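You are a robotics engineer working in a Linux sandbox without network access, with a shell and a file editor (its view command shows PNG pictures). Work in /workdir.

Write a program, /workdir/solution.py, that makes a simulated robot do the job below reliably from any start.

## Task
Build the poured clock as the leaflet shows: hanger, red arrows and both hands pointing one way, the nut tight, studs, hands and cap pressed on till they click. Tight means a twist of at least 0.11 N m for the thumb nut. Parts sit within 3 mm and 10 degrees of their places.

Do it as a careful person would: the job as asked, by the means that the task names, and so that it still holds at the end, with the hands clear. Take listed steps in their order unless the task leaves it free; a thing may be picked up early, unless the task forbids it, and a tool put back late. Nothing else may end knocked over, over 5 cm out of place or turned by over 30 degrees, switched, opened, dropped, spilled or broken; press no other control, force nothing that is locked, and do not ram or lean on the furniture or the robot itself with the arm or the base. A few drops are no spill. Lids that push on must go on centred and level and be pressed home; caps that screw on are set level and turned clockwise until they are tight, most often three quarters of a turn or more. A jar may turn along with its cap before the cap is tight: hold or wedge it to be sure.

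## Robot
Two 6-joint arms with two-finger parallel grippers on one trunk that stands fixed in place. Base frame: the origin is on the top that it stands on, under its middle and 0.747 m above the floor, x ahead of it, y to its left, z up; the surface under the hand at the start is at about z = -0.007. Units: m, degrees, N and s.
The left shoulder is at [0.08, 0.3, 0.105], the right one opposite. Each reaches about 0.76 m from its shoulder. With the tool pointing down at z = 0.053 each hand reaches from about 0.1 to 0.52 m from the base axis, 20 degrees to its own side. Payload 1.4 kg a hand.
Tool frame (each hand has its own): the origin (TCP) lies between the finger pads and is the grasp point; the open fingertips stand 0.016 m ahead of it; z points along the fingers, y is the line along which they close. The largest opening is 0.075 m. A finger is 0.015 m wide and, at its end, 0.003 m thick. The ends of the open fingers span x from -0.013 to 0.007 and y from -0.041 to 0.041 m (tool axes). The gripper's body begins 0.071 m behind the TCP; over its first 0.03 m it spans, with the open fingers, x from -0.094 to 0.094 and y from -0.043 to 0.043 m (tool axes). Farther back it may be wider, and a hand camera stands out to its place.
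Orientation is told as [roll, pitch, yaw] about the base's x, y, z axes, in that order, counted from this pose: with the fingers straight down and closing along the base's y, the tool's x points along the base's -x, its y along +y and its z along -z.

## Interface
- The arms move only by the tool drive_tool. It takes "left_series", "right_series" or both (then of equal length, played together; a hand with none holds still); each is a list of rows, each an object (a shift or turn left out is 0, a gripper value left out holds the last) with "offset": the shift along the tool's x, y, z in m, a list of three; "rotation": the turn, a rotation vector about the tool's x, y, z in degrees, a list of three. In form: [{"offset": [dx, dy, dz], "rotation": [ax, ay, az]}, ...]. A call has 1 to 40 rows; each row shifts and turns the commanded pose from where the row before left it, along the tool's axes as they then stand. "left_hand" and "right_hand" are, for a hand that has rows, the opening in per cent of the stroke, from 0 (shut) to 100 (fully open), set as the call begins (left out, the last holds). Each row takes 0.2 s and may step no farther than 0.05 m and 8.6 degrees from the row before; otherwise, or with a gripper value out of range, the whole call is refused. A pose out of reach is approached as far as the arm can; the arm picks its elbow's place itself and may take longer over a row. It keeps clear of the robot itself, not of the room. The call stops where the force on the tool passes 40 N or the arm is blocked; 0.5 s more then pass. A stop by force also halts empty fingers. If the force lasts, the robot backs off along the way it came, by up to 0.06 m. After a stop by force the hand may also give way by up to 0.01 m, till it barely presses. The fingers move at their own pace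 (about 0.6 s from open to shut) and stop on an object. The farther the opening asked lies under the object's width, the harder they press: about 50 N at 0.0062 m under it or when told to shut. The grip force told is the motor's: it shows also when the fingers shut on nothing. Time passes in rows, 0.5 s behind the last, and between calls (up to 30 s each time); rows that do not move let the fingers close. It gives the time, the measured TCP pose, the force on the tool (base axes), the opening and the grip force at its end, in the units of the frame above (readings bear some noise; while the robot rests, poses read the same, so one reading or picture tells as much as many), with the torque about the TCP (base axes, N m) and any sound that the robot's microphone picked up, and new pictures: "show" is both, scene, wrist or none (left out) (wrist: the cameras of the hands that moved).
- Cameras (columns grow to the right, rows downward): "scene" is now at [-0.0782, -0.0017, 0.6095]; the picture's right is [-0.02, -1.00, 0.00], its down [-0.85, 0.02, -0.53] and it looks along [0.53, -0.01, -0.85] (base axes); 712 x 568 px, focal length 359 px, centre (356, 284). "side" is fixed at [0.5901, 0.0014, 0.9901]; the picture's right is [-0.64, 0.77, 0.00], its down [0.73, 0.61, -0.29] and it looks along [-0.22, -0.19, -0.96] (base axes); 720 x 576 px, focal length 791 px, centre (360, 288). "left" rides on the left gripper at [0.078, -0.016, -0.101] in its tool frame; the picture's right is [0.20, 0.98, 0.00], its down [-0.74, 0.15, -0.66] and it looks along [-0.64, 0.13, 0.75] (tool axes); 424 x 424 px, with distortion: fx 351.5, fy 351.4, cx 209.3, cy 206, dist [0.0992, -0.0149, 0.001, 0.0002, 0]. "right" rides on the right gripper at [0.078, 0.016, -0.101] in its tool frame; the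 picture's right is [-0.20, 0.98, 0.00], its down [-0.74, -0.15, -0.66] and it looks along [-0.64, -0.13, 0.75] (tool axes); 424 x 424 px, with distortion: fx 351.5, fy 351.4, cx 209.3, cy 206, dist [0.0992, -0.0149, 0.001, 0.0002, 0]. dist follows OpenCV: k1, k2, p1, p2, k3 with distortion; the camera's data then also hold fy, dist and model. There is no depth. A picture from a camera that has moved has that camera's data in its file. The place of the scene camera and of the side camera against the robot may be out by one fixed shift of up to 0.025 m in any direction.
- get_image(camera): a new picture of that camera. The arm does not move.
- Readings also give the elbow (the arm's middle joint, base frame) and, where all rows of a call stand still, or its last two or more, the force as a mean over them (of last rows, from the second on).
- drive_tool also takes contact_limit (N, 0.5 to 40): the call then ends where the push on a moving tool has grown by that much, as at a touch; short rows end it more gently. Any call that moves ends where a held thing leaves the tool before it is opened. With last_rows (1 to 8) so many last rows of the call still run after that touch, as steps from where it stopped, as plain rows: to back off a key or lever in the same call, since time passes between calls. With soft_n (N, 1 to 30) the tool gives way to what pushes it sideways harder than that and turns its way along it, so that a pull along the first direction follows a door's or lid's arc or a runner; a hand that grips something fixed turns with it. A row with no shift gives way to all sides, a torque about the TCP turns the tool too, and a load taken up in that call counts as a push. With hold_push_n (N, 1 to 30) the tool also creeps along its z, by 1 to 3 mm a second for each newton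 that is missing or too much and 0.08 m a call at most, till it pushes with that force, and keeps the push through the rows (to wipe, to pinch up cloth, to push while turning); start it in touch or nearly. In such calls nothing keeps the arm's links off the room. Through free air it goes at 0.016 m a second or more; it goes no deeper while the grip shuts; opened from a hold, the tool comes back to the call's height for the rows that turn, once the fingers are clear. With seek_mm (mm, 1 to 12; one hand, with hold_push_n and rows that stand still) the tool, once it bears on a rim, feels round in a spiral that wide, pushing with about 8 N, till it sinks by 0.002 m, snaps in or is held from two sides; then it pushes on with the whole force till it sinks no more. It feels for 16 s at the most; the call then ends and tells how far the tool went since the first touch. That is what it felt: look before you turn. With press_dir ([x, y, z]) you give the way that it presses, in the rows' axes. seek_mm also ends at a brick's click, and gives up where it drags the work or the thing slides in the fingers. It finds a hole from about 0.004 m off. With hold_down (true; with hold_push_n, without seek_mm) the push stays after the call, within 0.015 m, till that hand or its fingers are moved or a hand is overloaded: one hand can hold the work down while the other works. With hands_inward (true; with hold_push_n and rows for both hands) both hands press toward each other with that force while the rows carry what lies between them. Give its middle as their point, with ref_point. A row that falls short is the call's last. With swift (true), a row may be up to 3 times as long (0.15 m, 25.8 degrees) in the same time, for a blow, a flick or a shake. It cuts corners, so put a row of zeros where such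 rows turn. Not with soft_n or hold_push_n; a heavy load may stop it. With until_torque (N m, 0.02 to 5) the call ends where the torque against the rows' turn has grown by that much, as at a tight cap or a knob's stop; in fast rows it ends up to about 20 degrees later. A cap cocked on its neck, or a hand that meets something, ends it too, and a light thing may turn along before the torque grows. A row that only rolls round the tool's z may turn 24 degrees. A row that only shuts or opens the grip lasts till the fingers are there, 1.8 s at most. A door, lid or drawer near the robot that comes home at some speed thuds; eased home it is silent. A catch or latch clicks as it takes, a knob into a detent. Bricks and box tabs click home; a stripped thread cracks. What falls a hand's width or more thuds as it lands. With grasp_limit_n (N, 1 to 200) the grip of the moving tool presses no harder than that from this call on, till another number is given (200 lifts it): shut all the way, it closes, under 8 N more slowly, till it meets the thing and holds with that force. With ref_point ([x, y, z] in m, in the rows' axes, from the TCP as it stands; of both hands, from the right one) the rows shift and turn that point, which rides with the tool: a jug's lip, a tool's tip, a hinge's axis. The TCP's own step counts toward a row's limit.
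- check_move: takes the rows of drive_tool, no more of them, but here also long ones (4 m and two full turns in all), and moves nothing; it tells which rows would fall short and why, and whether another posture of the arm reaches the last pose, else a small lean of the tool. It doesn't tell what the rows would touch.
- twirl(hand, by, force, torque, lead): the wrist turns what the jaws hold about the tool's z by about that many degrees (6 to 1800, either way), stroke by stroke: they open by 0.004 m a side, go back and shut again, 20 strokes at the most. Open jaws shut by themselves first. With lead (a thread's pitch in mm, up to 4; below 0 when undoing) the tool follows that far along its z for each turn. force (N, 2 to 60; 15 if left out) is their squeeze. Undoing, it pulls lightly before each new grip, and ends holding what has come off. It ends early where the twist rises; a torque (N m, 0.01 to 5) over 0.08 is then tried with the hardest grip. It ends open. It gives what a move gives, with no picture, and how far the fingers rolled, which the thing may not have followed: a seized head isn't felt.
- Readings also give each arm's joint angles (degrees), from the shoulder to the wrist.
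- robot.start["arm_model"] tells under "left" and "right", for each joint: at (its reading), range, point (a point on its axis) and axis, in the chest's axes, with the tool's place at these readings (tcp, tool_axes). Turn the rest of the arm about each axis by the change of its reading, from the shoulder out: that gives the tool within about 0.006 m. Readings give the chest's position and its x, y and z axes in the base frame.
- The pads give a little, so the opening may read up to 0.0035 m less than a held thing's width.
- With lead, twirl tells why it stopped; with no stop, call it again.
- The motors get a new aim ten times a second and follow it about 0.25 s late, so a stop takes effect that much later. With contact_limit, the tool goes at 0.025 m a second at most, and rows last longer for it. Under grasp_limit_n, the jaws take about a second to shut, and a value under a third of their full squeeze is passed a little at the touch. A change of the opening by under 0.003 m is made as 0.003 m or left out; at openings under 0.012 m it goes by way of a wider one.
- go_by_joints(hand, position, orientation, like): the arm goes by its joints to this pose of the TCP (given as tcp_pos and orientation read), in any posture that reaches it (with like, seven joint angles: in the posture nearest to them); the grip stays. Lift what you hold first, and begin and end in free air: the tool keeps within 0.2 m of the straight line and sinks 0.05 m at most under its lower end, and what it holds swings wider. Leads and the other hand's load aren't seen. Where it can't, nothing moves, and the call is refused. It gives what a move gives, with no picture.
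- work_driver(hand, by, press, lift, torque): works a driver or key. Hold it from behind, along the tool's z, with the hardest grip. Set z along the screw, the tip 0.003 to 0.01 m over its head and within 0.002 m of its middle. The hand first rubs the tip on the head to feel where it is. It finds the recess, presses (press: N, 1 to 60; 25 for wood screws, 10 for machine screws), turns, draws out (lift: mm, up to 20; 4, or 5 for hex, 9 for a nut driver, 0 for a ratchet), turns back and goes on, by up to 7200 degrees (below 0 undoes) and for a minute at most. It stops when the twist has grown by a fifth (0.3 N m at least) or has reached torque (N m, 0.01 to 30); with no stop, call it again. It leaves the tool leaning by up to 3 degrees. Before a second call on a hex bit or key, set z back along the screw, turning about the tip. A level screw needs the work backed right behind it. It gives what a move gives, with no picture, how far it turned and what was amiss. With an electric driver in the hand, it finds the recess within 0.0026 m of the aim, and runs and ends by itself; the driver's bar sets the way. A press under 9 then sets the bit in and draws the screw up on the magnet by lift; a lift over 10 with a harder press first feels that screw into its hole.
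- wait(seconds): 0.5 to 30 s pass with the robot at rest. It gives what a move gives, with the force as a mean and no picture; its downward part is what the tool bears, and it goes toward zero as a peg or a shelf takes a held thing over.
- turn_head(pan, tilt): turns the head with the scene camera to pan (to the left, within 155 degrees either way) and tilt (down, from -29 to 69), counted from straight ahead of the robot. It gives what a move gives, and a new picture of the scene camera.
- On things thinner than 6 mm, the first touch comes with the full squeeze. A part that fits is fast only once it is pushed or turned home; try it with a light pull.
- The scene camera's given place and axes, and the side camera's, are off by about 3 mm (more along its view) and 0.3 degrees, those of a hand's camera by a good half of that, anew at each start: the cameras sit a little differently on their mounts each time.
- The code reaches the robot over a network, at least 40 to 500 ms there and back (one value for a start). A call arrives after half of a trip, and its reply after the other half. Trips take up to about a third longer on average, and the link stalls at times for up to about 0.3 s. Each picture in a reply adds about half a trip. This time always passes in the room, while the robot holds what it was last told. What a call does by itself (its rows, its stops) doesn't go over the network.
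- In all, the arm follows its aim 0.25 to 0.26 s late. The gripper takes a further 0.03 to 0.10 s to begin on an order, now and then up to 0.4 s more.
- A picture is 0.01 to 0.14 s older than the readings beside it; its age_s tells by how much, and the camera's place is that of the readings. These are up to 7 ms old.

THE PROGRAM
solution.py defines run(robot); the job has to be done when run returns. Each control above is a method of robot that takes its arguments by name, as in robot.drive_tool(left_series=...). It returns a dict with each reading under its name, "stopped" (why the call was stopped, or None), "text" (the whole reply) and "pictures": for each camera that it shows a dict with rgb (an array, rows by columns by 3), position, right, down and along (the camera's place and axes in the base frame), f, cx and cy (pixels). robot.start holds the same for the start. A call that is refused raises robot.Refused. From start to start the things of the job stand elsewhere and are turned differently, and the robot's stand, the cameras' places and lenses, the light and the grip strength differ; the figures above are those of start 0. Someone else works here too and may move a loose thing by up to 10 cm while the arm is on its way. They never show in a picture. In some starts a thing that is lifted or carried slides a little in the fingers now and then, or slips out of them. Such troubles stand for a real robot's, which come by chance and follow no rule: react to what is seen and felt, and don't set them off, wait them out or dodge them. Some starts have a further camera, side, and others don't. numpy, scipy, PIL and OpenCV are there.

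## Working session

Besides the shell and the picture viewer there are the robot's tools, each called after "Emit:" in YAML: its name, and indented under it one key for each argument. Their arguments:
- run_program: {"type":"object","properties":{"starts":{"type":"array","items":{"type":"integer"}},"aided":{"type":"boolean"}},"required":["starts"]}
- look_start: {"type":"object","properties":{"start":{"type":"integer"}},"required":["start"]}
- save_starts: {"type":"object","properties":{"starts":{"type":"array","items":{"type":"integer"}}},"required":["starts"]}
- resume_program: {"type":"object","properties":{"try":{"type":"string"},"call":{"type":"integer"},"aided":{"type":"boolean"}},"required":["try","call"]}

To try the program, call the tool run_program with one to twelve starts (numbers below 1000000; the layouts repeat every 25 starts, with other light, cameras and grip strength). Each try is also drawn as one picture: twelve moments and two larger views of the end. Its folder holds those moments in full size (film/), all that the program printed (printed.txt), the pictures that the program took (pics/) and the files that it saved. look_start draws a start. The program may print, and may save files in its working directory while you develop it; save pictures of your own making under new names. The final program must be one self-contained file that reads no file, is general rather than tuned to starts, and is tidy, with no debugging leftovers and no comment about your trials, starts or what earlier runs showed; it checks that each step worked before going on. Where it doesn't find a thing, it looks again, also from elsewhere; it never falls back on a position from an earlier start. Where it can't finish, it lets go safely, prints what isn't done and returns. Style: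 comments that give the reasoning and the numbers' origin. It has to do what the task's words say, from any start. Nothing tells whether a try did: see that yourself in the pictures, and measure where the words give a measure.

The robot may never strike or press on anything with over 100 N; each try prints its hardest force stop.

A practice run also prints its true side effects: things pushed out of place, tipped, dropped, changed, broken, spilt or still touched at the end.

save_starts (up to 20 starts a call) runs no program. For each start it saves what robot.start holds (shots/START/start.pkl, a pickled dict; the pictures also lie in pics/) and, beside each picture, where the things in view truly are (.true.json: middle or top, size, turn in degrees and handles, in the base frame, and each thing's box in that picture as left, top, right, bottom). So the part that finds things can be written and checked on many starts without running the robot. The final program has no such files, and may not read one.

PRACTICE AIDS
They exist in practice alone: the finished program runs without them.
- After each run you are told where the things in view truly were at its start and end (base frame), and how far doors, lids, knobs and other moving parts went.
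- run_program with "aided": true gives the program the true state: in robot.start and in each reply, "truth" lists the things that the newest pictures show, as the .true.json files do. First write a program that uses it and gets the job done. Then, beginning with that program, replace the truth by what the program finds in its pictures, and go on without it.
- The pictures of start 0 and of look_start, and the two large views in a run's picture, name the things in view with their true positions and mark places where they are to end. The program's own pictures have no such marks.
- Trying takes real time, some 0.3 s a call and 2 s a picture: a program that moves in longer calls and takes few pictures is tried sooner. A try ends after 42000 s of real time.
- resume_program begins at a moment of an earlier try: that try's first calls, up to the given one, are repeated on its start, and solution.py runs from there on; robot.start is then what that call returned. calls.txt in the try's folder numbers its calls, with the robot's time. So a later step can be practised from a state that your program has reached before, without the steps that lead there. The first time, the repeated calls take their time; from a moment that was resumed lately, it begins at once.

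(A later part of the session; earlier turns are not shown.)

Emit:
run_program:
  starts: [277,278,279,280,281,282,283,284,285,286]
  aided: false

```text
start 277: the program ran to its end; ended at 870 s after 541 calls; force stops 0; side effects: none; picture: runs/112_start277/film.png
truly, at the start (base frame, m): clock holder middle [0.374, 0.186, 0.015], turned -81.0 degrees; clock movement middle [0.369, -0.073, 0.027], turned 43.0 degrees; steel hanger middle [0.565, 0.213, 0.017], turned 11.0 degrees; rubber washer middle [0.591, 0.077, 0.018], turned -79.0 degrees; poured dial middle [0.169, 0.132, 0.036], turned -37.0 degrees; steel washer middle [0.64, 0.086, 0.017], turned -79.0 degrees; thumb nut middle [0.69, 0.096, 0.021], turned -79.0 degrees; hour stud middle [0.487, -0.077, 0.005], turned 150.0 degrees; hour stud middle [0.503, 0.037, 0.005], turned 2.0 degrees; hour stud middle [0.657, 0.323, 0.005], turned -91.0 degrees; hour stud middle [0.502, 0.182, 0.005], turned 177.0 degrees; hour hand middle [0.626, 0.243, 0.02], turned -169.0 degrees; minute hand middle [0.677, 0.239, 0.02], turned -169.0 degrees; red cap middle [0.374, 0.041, 0.005], turned 62.0 degrees; leaflet middle [0.407, 0.416, 0.131], turned 6.0 degrees; parts board middle [0.634, 0.172, 0.011], turned 11.0 degrees
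truly, at the end (base frame, m): clock holder middle [0.374, 0.186, 0.015], turned -81.0 degrees; clock movement middle [0.362, 0.183, 0.039], turned -81.0 degrees; steel hanger middle [0.385, 0.188, 0.028], turned -81.0 degrees; rubber washer middle [0.362, 0.184, 0.03], turned -87.0 degrees; poured dial middle [0.362, 0.183, 0.034], turned -82.0 degrees; steel washer middle [0.362, 0.183, 0.037], turned -93.0 degrees; thumb nut middle [0.362, 0.183, 0.042], turned -102.0 degrees; hour stud middle [0.37, 0.124, 0.039], turned 178.0 degrees; hour stud middle [0.354, 0.242, 0.039], turned 31.0 degrees; hour stud middle [0.421, 0.191, 0.039], turned -113.0 degrees; hour stud middle [0.303, 0.175, 0.039], turned -165.0 degrees; hour hand middle [0.378, 0.186, 0.053], turned -81.0 degrees; minute hand middle [0.392, 0.188, 0.059], turned -81.0 degrees; red cap middle [0.362, 0.183, 0.069], turned 81.0 degrees; leaflet middle [0.407, 0.416, 0.131], turned 6.0 degrees; wooden puck middle [0.169, 0.131, 0.016], turned -77.0 degrees
The clock is built.

start 278: the program ran to its end; ended at 995 s after 611 calls; force stops 0; side effects: none; picture: runs/112_start278/film.png
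truly, at the start (base frame, m): clock holder middle [0.32, -0.21, 0.011], turned -42.0 degrees; clock movement middle [0.096, -0.11, 0.023], turned 154.0 degrees; steel hanger middle [0.549, -0.205, 0.013], turned -52.0 degrees; rubber washer middle [0.44, -0.291, 0.014], turned -142.0 degrees; poured dial middle [0.206, -0.007, 0.032], turned -69.0 degrees; steel washer middle [0.471, -0.331, 0.014], turned -142.0 degrees; thumb nut middle [0.502, -0.37, 0.017], turned -142.0 degrees; hour stud middle [0.58, -0.136, 0.002], turned -84.0 degrees; hour stud middle [0.484, -0.109, 0.002], turned 158.0 degrees; hour stud middle [0.481, -0.435, 0.002], turned 32.0 degrees; hour hand middle [0.603, -0.246, 0.016], turned 128.0 degrees; minute hand middle [0.623, -0.293, 0.016], turned 128.0 degrees; parts board middle [0.544, -0.286, 0.007], turned -52.0 degrees; wooden puck middle [0.206, -0.007, 0.012], turned -109.0 degrees; leaflet middle [0.553, 0.095, 0.127], turned -38.0 degrees
truly, at the end (base frame, m): clock holder middle [0.32, -0.21, 0.011], turned -42.0 degrees; clock movement middle [0.312, -0.219, 0.035], turned -42.0 degrees; steel hanger middle [0.328, -0.2, 0.024], turned -40.0 degrees; rubber washer middle [0.312, -0.219, 0.026], turned -125.0 degrees; poured dial middle [0.311, -0.219, 0.03], turned -41.0 degrees; steel washer middle [0.311, -0.219, 0.034], turned -126.0 degrees; thumb nut middle [0.312, -0.219, 0.038], turned -123.0 degrees; hour stud middle [0.356, -0.258, 0.035], turned -115.0 degrees; hour stud middle [0.351, -0.173, 0.035], turned 157.0 degrees; hour stud middle [0.266, -0.179, 0.035], turned 149.0 degrees; hour stud middle [0.272, -0.264, 0.035], turned 10.0 degrees; hour hand middle [0.323, -0.207, 0.049], turned -43.0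 degrees; minute hand middle [0.332, -0.197, 0.055], turned -43.0 degrees; red cap middle [0.312, -0.219, 0.065], turned -84.0 degrees
The clock is built.

start 279: the program ran to its end; ended at 1061 s after 668 calls; force stops 0; side effects: none; picture: runs/112_start279/film.png
truly, at the start (base frame, m): clock holder middle [0.433, 0.012, 0.008], turned 174.0 degrees; clock movement middle [0.156, -0.083, 0.02], turned -154.0 degrees; steel hanger middle [0.386, -0.158, 0.01], turned -89.0 degrees; rubber washer middle [0.247, -0.16, 0.011], turned -179.0 degrees; poured dial middle [0.353, 0.291, 0.029], turned -117.0 degrees; steel washer middle [0.248, -0.21, 0.01], turned -179.0 degrees; thumb nut middle [0.249, -0.26, 0.013], turned -179.0 degrees; hour stud middle [0.471, -0.222, -0.002], turned 35.0 degrees; hour stud middle [0.273, -0.068, -0.002], turned -65.0 degrees; hour stud middle [0.452, -0.15, -0.002], turned -73.0 degrees; hour stud middle [0.173, -0.196, -0.002], turned -27.0 degrees; hour hand middle [0.405, -0.222, 0.013], turned 91.0 degrees; minute hand middle [0.393, -0.272, 0.013], turned 91.0 degrees; red cap middle [0.104, 0.137, -0.003], turned 164.0 degrees; wooden puck middle [0.353, 0.291, 0.009], turned -157.0 degrees; parts board middle [0.334, -0.219, 0.004], turned -89.0 degrees
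truly, at the end (base frame, m): clock holder middle [0.433, 0.012, 0.008], turned 174.0 degrees; clock movement middle [0.434, 0.023, 0.032], turned 174.0 degrees; steel hanger middle [0.43, 0.0, 0.021], turned 170.0 degrees; rubber washer middle [0.434, 0.024, 0.023], turned -155.0 degrees; poured dial middle [0.434, 0.024, 0.027], turned 171.0 degrees; steel washer middle [0.433, 0.023, 0.03], turned -174.0 degrees; thumb nut middle [0.434, 0.023, 0.035], turned -133.0 degrees; hour stud middle [0.425, -0.036, 0.032], turned 57.0 degrees; hour stud middle [0.375, 0.033, 0.032], turned -43.0 degrees; hour stud middle [0.493, 0.015, 0.032], turned -41.0 degrees; hour stud middle [0.443, 0.083, 0.032], turned -4.0 degrees; hour hand middle [0.432, 0.007, 0.045], turned 175.0 degrees; minute hand middle [0.432, -0.007, 0.052], turned 176.0 degrees; red cap middle [0.434, 0.023, 0.061], turned -51.0 degrees; wooden puck middle [0.353, 0.291, 0.009], turned -157.0 degrees; parts board middle [0.334, -0.219, 0.004], turned -89.0 degrees
The clock is built.

start 280: the program ran to its end; ended at 1019 s after 725 calls; force stops 0; side effects: none; picture: runs/112_start280/film.png
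truly, at the start (base frame, m): clock holder middle [0.343, 0.05, 0.013], turned 71.0 degrees; clock movement middle [0.141, 0.056, 0.025], turned -71.0 degrees; steel hanger middle [0.37, -0.14, 0.015], turned -80.0 degrees; rubber washer middle [0.233, -0.164, 0.016], turned -170.0 degrees; poured dial middle [0.355, 0.321, 0.034], turned -172.0 degrees; steel washer middle [0.242, -0.213, 0.015], turned -170.0 degrees; thumb nut middle [0.251, -0.263, 0.018], turned -170.0 degrees; hour stud middle [0.333, -0.221, 0.01], turned -79.0 degrees; hour stud middle [0.119, 0.138, 0.003], turned 83.0 degrees; hour stud middle [0.114, -0.037, 0.003], turned -140.0 degrees; hour stud middle [0.132, -0.107, 0.003], turned -28.0 degrees; hour hand middle [0.399, -0.201, 0.018], turned 100.0 degrees; minute hand middle [0.394, -0.252, 0.018], turned 100.0 degrees; red cap middle [0.061, -0.057, 0.002], turned 136.0 degrees; wooden puck middle [0.355, 0.321, 0.014], turned 148.0 degrees; parts board middle [0.328, -0.208, 0.009], turned -80.0 degrees
truly, at the end (base frame, m): clock holder middle [0.343, 0.05, 0.013], turned 71.0 degrees; clock movement middle [0.354, 0.047, 0.037], turned 71.0 degrees; steel hanger middle [0.332, 0.057, 0.026], turned 65.0 degrees; rubber washer middle [0.354, 0.048, 0.028], turned -163.0 degrees; poured dial middle [0.354, 0.048, 0.032], turned 71.0 degrees; steel washer middle [0.354, 0.047, 0.035], turned -155.0 degrees; thumb nut middle [0.354, 0.047, 0.04], turned -125.0 degrees; hour stud middle [0.297, 0.067, 0.037], turned 46.0 degrees; hour stud middle [0.411, 0.028, 0.037], turned 93.0 degrees; hour stud middle [0.373, 0.104, 0.037], turned -89.0 degrees; hour stud middle [0.334, -0.009, 0.037], turned -48.0 degrees; hour hand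 middle [0.339, 0.052, 0.05], turned 72.0 degrees; minute hand middle [0.325, 0.056, 0.057], turned 72.0 degrees; red cap middle [0.354, 0.047, 0.066], turned -172.0 degrees; wooden puck middle [0.354, 0.321, 0.014], turned 148.0 degrees; parts board middle [0.328, -0.209, 0.009], turned -80.0 degrees
The clock is built.

start 281: the program ran to its end; ended at 979 s after 554 calls; force stops 0; side effects: none; picture: runs/112_start281/film.png
truly, at the start (base frame, m): clock holder middle [0.374, -0.222, 0.015], turned -104.0 degrees; clock movement middle [0.147, -0.108, 0.027], turned -165.0 degrees; steel hanger middle [0.361, -0.406, 0.017], turned -86.0 degrees; rubber washer middle [0.222, -0.416, 0.018], turned -176.0 degrees; poured dial middle [0.411, 0.094, 0.036], turned -151.0 degrees; steel washer middle [0.226, -0.465, 0.017], turned -176.0 degrees; thumb nut middle [0.229, -0.515, 0.02], turned -176.0 degrees; hour stud middle [0.476, -0.092, 0.005], turned 31.0 degrees; hour stud middle [0.501, -0.398, 0.005], turned -65.0 degrees; hour stud middle [0.153, -0.184, 0.005], turned 38.0 degrees; hour stud middle [0.262, -0.468, 0.013], turned 173.0 degrees; hour hand middle [0.383, -0.469, 0.019], turned 94.0 degrees; minute hand middle [0.373, -0.52, 0.019], turned 94.0 degrees; red cap middle [0.415, -0.076, 0.004], turned -137.0 degrees; parts board middle [0.311, -0.469, 0.011], turned -86.0 degrees
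truly, at the end (base frame, m): clock holder middle [0.374, -0.222, 0.015], turned -104.0 degrees; clock movement middle [0.361, -0.219, 0.039], turned -104.0 degrees; steel hanger middle [0.385, -0.225, 0.028], turned -103.0 degrees; rubber washer middle [0.361, -0.219, 0.03], turned -126.0 degrees; poured dial middle [0.361, -0.219, 0.034], turned -103.0 degrees; steel washer middle [0.361, -0.219, 0.037], turned -117.0 degrees; thumb nut middle [0.361, -0.219, 0.042], turned -119.0 degrees; hour stud middle [0.347, -0.277, 0.039], turned 9.0 degrees; hour stud middle [0.375, -0.16, 0.039], turned -28.0 degrees; hour stud middle [0.303, -0.205, 0.039], turned 16.0 degrees; hour stud middle [0.42, -0.233, 0.039], turned -180.0 degrees; hour hand middle [0.377, -0.222, 0.052], turned -104.0 degrees; minute hand middle [0.391, -0.226, 0.059], turned -104.0 degrees; red cap middle [0.361, -0.219, 0.068], turned 179.0 degrees; parts board middle [0.311, -0.469, 0.011], turned -86.0 degrees; wooden puck middle [0.411, 0.094, 0.016], turned 169.0 degrees
The clock is built.

start 282: the program ran to its end; ended at 966 s after 600 calls; force stops 0; side effects: none; picture: runs/112_start282/film.png
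truly, at the start (base frame, m): clock holder middle [0.385, 0.093, 0.007], turned 177.0 degrees; clock movement middle [0.193, 0.161, 0.019], turned -157.0 degrees; steel hanger middle [0.428, -0.094, 0.01], turned -87.0 degrees; rubber washer middle [0.289, -0.101, 0.01], turned -177.0 degrees; poured dial middle [0.327, 0.305, 0.028], turned -174.0 degrees; steel washer middle [0.291, -0.151, 0.01], turned -177.0 degrees; thumb nut middle [0.294, -0.201, 0.013], turned -177.0 degrees; hour stud middle [0.226, -0.054, -0.002], turned -33.0 degrees; hour stud middle [0.24, -0.168, -0.002], turned 3.0 degrees; hour stud middle [0.523, -0.048, -0.002], turned -26.0 degrees; hour stud middle [0.297, -0.282, -0.002], turned -30.0 degrees; hour hand middle [0.449, -0.158, 0.012], turned 93.0 degrees; minute hand middle [0.437, -0.209, 0.012], turned 93.0 degrees; red cap middle [0.193, -0.095, -0.003], turned -157.0 degrees; wooden puck middle [0.327, 0.305, 0.008], turned 146.0 degrees; parts board middle [0.377, -0.157, 0.003], turned -87.0 degrees
truly, at the end (base frame, m): clock holder middle [0.385, 0.093, 0.007], turned 177.0 degrees; clock movement middle [0.385, 0.105, 0.031], turned 177.0 degrees; steel hanger middle [0.384, 0.082, 0.02], turned 175.0 degrees; rubber washer middle [0.385, 0.106, 0.023], turned -144.0 degrees; poured dial middle [0.385, 0.105, 0.026], turned 177.0 degrees; steel washer middle [0.385, 0.105, 0.03], turned -147.0 degrees; thumb nut middle [0.385, 0.105, 0.035], turned -156.0 degrees; hour stud middle [0.388, 0.165, 0.031], turned 4.0 degrees; hour stud middle [0.325, 0.108, 0.031], turned 40.0 degrees; hour stud middle [0.382, 0.045, 0.031], turned -12.0 degrees; hour stud middle [0.445, 0.102, 0.031], turned 8.0 degrees; hour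 hand middle [0.385, 0.089, 0.045], turned 179.0 degrees; minute hand middle [0.385, 0.075, 0.052], turned 179.0 degrees; red cap middle [0.385, 0.105, 0.061], turned -118.0 degrees; wooden puck middle [0.327, 0.305, 0.008], turned 146.0 degrees; parts board middle [0.377, -0.157, 0.003], turned -87.0 degrees
The clock is built.

start 283: the program ran to its end; ended at 878 s after 571 calls; force stops 0; side effects: none; picture: runs/112_start283/film.png
truly, at the start (base frame, m): clock holder middle [0.405, 0.092, 0.012], turned 176.0 degrees; clock movement middle [0.23, 0.154, 0.024], turned 48.0 degrees; steel hanger middle [0.484, -0.106, 0.014], turned -91.0 degrees; rubber washer middle [0.345, -0.104, 0.015], turned 179.0 degrees; poured dial middle [0.446, 0.36, 0.033], turned -112.0 degrees; steel washer middle [0.344, -0.154, 0.014], turned 179.0 degrees; thumb nut middle [0.343, -0.204, 0.017], turned 179.0 degrees; hour stud middle [0.388, -0.297, 0.002], turned 80.0 degrees; hour stud middle [0.255, -0.199, 0.002], turned -146.0 degrees; hour stud middle [0.391, -0.264, 0.002], turned 133.0 degrees; hour stud middle [0.17, 0.034, 0.002], turned 35.0 degrees; hour hand middle [0.501, -0.172, 0.017], turned 89.0 degrees; minute hand middle [0.486, -0.222, 0.017], turned 89.0 degrees; red cap middle [0.416, -0.039, 0.001], turned -144.0 degrees; wooden puck middle [0.446, 0.36, 0.013], turned -152.0 degrees; parts board middle [0.429, -0.166, 0.008], turned -91.0 degrees
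truly, at the end (base frame, m): clock holder middle [0.405, 0.092, 0.012], turned 176.0 degrees; clock movement middle [0.405, 0.105, 0.036], turned 176.0 degrees; steel hanger middle [0.404, 0.081, 0.025], turned 175.0 degrees; rubber washer middle [0.406, 0.105, 0.027], turned -169.0 degrees; poured dial middle [0.406, 0.106, 0.031], turned 173.0 degrees; steel washer middle [0.406, 0.106, 0.034], turned -164.0 degrees; thumb nut middle [0.405, 0.105, 0.039], turned -163.0 degrees; hour stud middle [0.466, 0.099, 0.036], turned 123.0 degrees; hour stud middle [0.346, 0.113, 0.036], turned -112.0 degrees; hour stud middle [0.399, 0.046, 0.036], turned -93.0 degrees; hour stud middle [0.413, 0.165, 0.036], turned 79.0 degrees; hour hand middle [0.404, 0.089, 0.049], turned 176.0 degrees; minute hand middle [0.403, 0.075, 0.056], turned 176.0 degrees; red cap middle [0.405, 0.105, 0.065], turned -138.0 degrees; wooden puck middle [0.446, 0.36, 0.013], turned -152.0 degrees; parts board middle [0.429, -0.166, 0.008], turned -91.0 degrees
The clock is built.

start 284: the program ran to its end; ended at 873 s after 496 calls; force stops 0; side effects: none; picture: runs/112_start284/film.png
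truly, at the start (base frame, m): clock holder middle [0.396, 0.152, 0.013], turned -81.0 degrees; clock movement middle [0.357, -0.009, 0.025], turned 31.0 degrees; steel hanger middle [0.589, 0.178, 0.015], turned 5.0 degrees; rubber washer middle [0.6, 0.039, 0.016], turned -85.0 degrees; poured dial middle [0.178, 0.102, 0.034], turned -10.0 degrees; steel washer middle [0.65, 0.044, 0.016], turned -85.0 degrees; thumb nut middle [0.7, 0.048, 0.019], turned -85.0 degrees; hour stud middle [0.767, 0.088, 0.004], turned 66.0 degrees; hour stud middle [0.78, 0.02, 0.004], turned -53.0 degrees; hour stud middle [0.546, 0.159, 0.004], turned -168.0 degrees; hour stud middle [0.739, -0.033, 0.004], turned 143.0 degrees; hour hand middle [0.652, 0.201, 0.018], turned -175.0 degrees; minute hand middle [0.703, 0.191, 0.018], turned -175.0 degrees; red cap middle [0.602, -0.04, 0.003], turned -101.0 degrees; leaflet middle [0.418, 0.397, 0.129], turned 9.0 degrees; wooden puck middle [0.178, 0.102, 0.014], turned -50.0 degrees
truly, at the end (base frame, m): clock holder middle [0.396, 0.152, 0.013], turned -81.0 degrees; clock movement middle [0.384, 0.15, 0.037], turned -81.0 degrees; steel hanger middle [0.407, 0.154, 0.026], turned -81.0 degrees; rubber washer middle [0.383, 0.15, 0.028], turned -83.0 degrees; poured dial middle [0.383, 0.15, 0.032], turned -80.0 degrees; steel washer middle [0.383, 0.15, 0.036], turned -94.0 degrees; thumb nut middle [0.384, 0.15, 0.04], turned -96.0 degrees; hour stud middle [0.767, 0.088, 0.004], turned 66.0 degrees; hour stud middle [0.78, 0.02, 0.004], turned -53.0 degrees; hour stud middle [0.546, 0.159, 0.004], turned -168.0 degrees; hour stud middle [0.739, -0.033, 0.004], turned 143.0 degrees; hour hand middle [0.65, 0.224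, 0.018], turned -177.0 degrees; minute hand middle [0.701, 0.213, 0.018], turned -177.0 degrees; red cap middle [0.602, -0.04, 0.003], turned -101.0 degrees; leaflet middle [0.418, 0.397, 0.129], turned 9.0 degrees; wooden puck middle [0.178, 0.102, 0.014], turned -50.0 degrees
the movement is not seen where it should be
no hand can take the stud
no hand can take the stud
no hand can take the stud
no hand can take the stud
no hand can take the stud
no hand can take the stud
no hand can take the stud
Stopping: the stud could not be put in its place.
Not done: stud, stud, stud, stud, hour hand, minute hand, cap

start 285: the program ran to its end; ended at 1100 s after 723 calls; force stops 0; side effects: none; picture: runs/112_start285/film.png
truly, at the start (base frame, m): clock holder middle [0.389, 0.05, 0.007], turned 110.0 degrees; clock movement middle [0.268, 0.36, 0.019], turned -34.0 degrees; steel hanger middle [0.426, -0.151, 0.009], turned -92.0 degrees; rubber washer middle [0.287, -0.145, 0.01], turned 178.0 degrees; poured dial middle [0.429, 0.308, 0.028], turned -166.0 degrees; steel washer middle [0.285, -0.195, 0.01], turned 178.0 degrees; thumb nut middle [0.283, -0.245, 0.013], turned 178.0 degrees; hour stud middle [0.232, 0.001, -0.002], turned 13.0 degrees; hour stud middle [0.197, -0.217, -0.002], turned 71.0 degrees; hour stud middle [0.171, -0.117, -0.002], turned -118.0 degrees; hour hand middle [0.441, -0.217, 0.012], turned 88.0 degrees; minute hand middle [0.425, -0.266, 0.012], turned 88.0 degrees; wooden puck middle [0.429, 0.308, 0.008], turned 154.0 degrees; parts board middle [0.37, -0.209, 0.003], turned -92.0 degrees; leaflet middle [0.643, 0.11, 0.123], turned -93.0 degrees
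truly, at the end (base frame, m): clock holder middle [0.395, 0.134, 0.007], turned 111.0 degrees; clock movement middle [0.406, 0.138, 0.031], turned 110.0 degrees; steel hanger middle [0.384, 0.13, 0.02], turned 111.0 degrees; rubber washer middle [0.406, 0.138, 0.022], turned -146.0 degrees; poured dial middle [0.406, 0.138, 0.026], turned 109.0 degrees; steel washer middle [0.406, 0.138, 0.03], turned -148.0 degrees; thumb nut middle [0.406, 0.138, 0.034], turned -155.0 degrees; hour stud middle [0.349, 0.119, 0.031], turned 42.0 degrees; hour stud middle [0.463, 0.158, 0.031], turned 130.0 degrees; hour stud middle [0.386, 0.195, 0.031], turned -59.0 degrees; hour hand middle [0.391, 0.133, 0.045], turned 111.0 degrees; minute hand middle [0.378, 0.128, 0.051], turned 110.0 degrees; parts board middle [0.37, -0.209, 0.003], turned -92.0 degrees; wooden puck middle [0.428, 0.308, 0.008], turned 154.0 degrees
the holder is not seen where it should be
The clock is built.

start 286: the program ran to its end; ended at 1048 s after 729 calls; force stops 0; side effects: none; picture: runs/112_start286/film.png
truly, at the start (base frame, m): clock holder middle [0.383, 0.171, 0.007], turned -8.0 degrees; clock movement middle [0.212, 0.19, 0.019], turned 83.0 degrees; steel hanger middle [0.455, -0.069, 0.009], turned -94.0 degrees; rubber washer middle [0.316, -0.058, 0.01], turned 176.0 degrees; poured dial middle [0.346, 0.355, 0.028], turned -152.0 degrees; steel washer middle [0.312, -0.108, 0.009], turned 176.0 degrees; thumb nut middle [0.308, -0.158, 0.012], turned 176.0 degrees; hour stud middle [0.482, -0.26, -0.003], turned -77.0 degrees; hour stud middle [0.252, -0.191, -0.003], turned 128.0 degrees; hour stud middle [0.233, 0.076, -0.003], turned 81.0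 degrees; hour stud middle [0.21, 0.032, -0.003], turned -116.0 degrees; hour hand middle [0.467, -0.135, 0.011], turned 86.0 degrees; minute hand middle [0.45, -0.184, 0.011], turned 86.0 degrees; red cap middle [0.261, 0.0, -0.004], turned 72.0 degrees; wooden puck middle [0.346, 0.355, 0.008], turned 168.0 degrees; parts board middle [0.396, -0.125, 0.003], turned -94.0 degrees
truly, at the end (base frame, m): clock holder middle [0.383, 0.171, 0.007], turned -8.0 degrees; clock movement middle [0.381, 0.159, 0.031], turned -8.0 degrees; steel hanger middle [0.385, 0.183, 0.02], turned -8.0 degrees; rubber washer middle [0.382, 0.159, 0.022], turned -152.0 degrees; poured dial middle [0.382, 0.158, 0.026], turned -9.0 degrees; steel washer middle [0.382, 0.159, 0.029], turned -152.0 degrees; thumb nut middle [0.381, 0.159, 0.034], turned -137.0 degrees; hour stud middle [0.441, 0.149, 0.031], turned -36.0 degrees; hour stud middle [0.373, 0.099, 0.031], turned 151.0 degrees; hour stud middle [0.322, 0.167, 0.031], turned 102.0 degrees; hour stud middle [0.391, 0.217, 0.031], turned -65.0 degrees; hour hand middle [0.383, 0.175, 0.044], turned -6.0 degrees; minute hand middle [0.386, 0.188, 0.051], turned -10.0 degrees; red cap middle [0.381, 0.159, 0.06], turned 101.0 degrees; wooden puck middle [0.346, 0.355, 0.008], turned 168.0 degrees
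The clock is built.
```

```bash
cd /workdir/dev; ./E <<'X'
import glob,cv2,numpy as np,os
tiles=[]
def last(s):
    return sorted(glob.glob(f'/workdir/runs/112_start{s}/pics/*.png'),key=lambda f:int(os.path.basename(f).split('_')[0]))
for s,k in [(s,-1) for s in range(277,287)]+[(285,-2),(285,-6)]:
    f=last(s)[k];im=cv2.resize(cv2.imread(f),(400,400))
    cv2.putText(im,f'{s} {os.path.basename(f)}',(5,20),0,0.6,(0,255,255),2);tiles.append(im)
cv2.imwrite('/workdir/v/end112.png',np.vstack([np.hstack(tiles[i:i+4]) for i in (0,4,8)]))
X
cmp ../solution.py ../keep/final_v4.py && cmp ../solution.py ../runs/112_start285/solution.py && echo same; grep -n "open(\|#dev\|DEV\|log(\|pickle\|truth" ../solution.py | grep -v "np.log\|set_opening" | head; head -30 ../solution.py
```

```text
same
"""Builds the poured clock of the leaflet.

The arms are soft and their readings are some degrees out, while the parts fit within
tenths of a millimetre. So one Kalman filter keeps the errors of both arms and of the
cameras together with the poses of all things, and every picture updates it by fitting the
things' edges. Each part is brought over its seat by that filter, finds the last half
millimetre by touch, and is looked at again before the next one is taken.

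Lengths are millimetres and angles radians, except at the robot's interface.
"""
import contextlib
import copy
import itertools
import re

import cv2
import numpy as np
from numpy.linalg import inv, norm
from scipy.spatial import ConvexHull, QhullError
from scipy.spatial.transform import Rotation

DEG = np.pi / 180
X, Y, Z = range(3)


class Trouble(Exception):
    """A step did not work out; it may be tried again."""


class Stopped(Trouble):
```

View /workdir/v/end112.png

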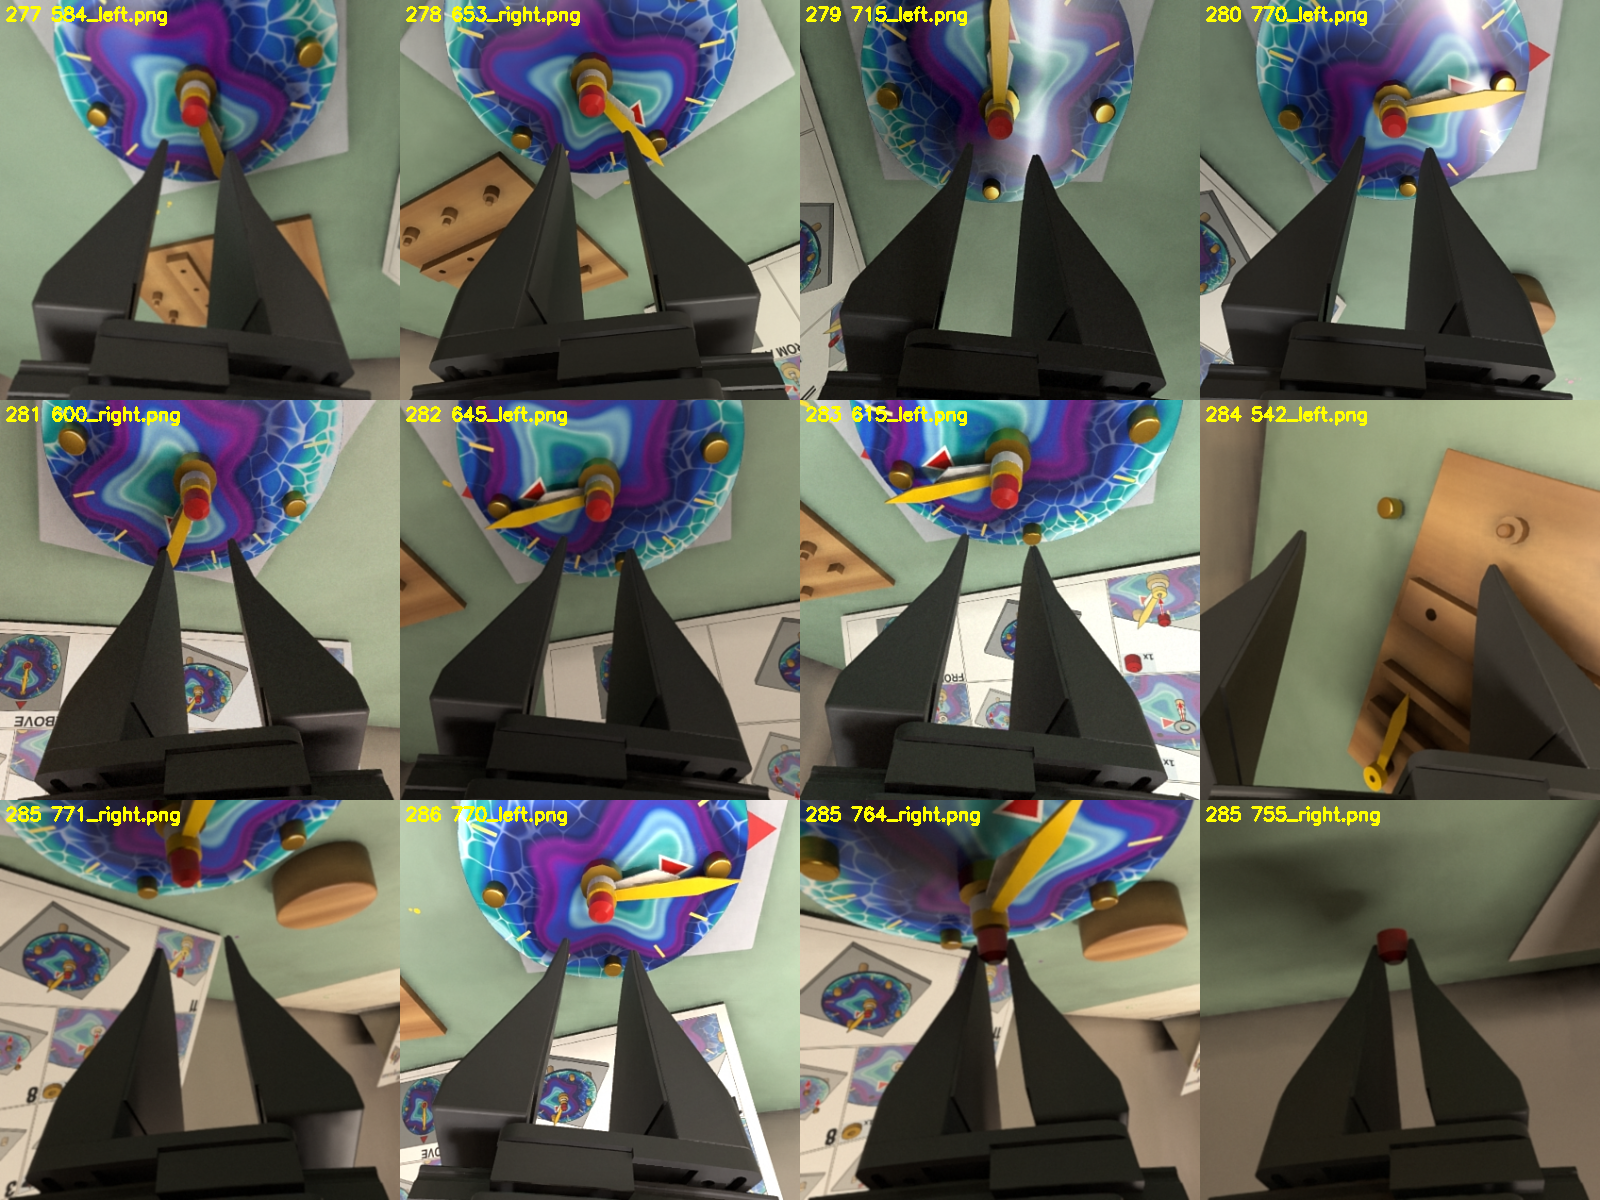

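```bash
cd /workdir/dev; ./E <<'X'
import glob,cv2,numpy as np,os
fs=sorted(glob.glob('/workdir/runs/112_start285/pics/*.png'),key=lambda f:int(os.path.basename(f).split('_')[0]))
tiles=[]
for f in fs[-48:-6:4][:11]:
    im=cv2.resize(cv2.imread(f),(380,380));cv2.putText(im,os.path.basename(f),(5,20),0,0.6,(0,255,255),2);tiles.append(im)
film=cv2.imread('/workdir/runs/112_start285/film.png')
tiles.append(cv2.resize(film[600:,:640],(380,380)))
while len(tiles)<12: tiles.append(tiles[-1]*0)
cv2.imwrite('/workdir/v/end285.png',np.vstack([np.hstack(tiles[i:i+4]) for i in (0,4,8)]))
X
```

```text
(no output)
```

View /workdir/v/end285.png

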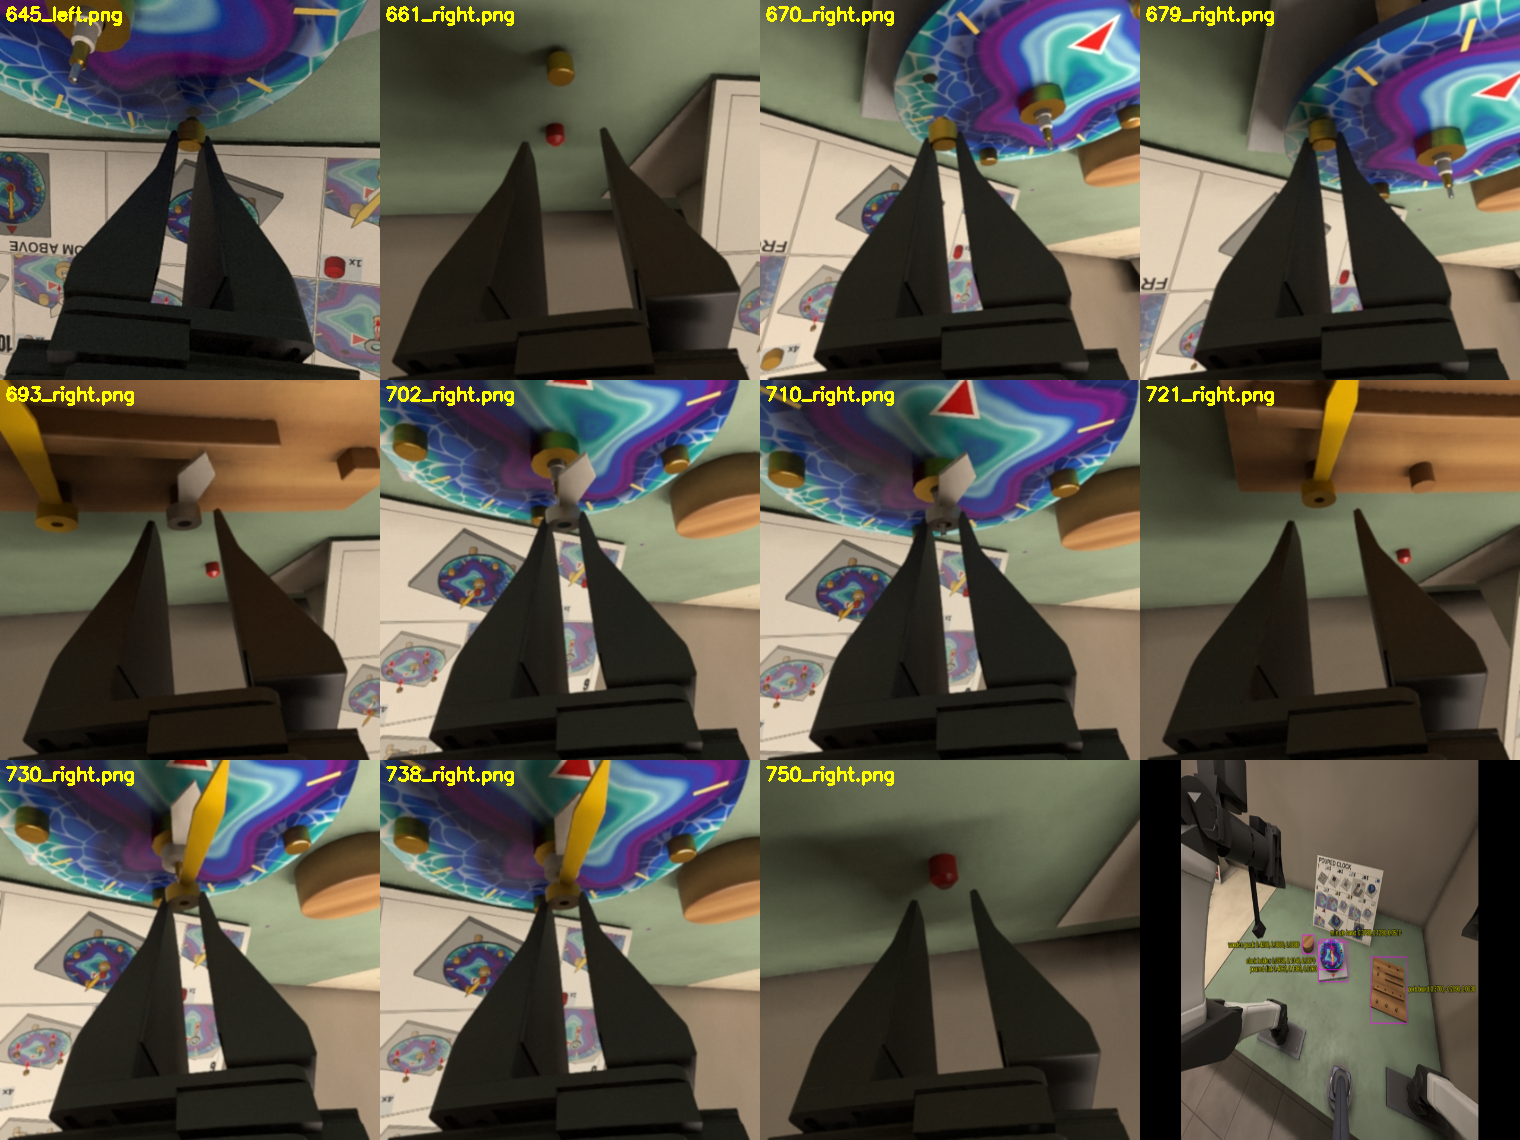

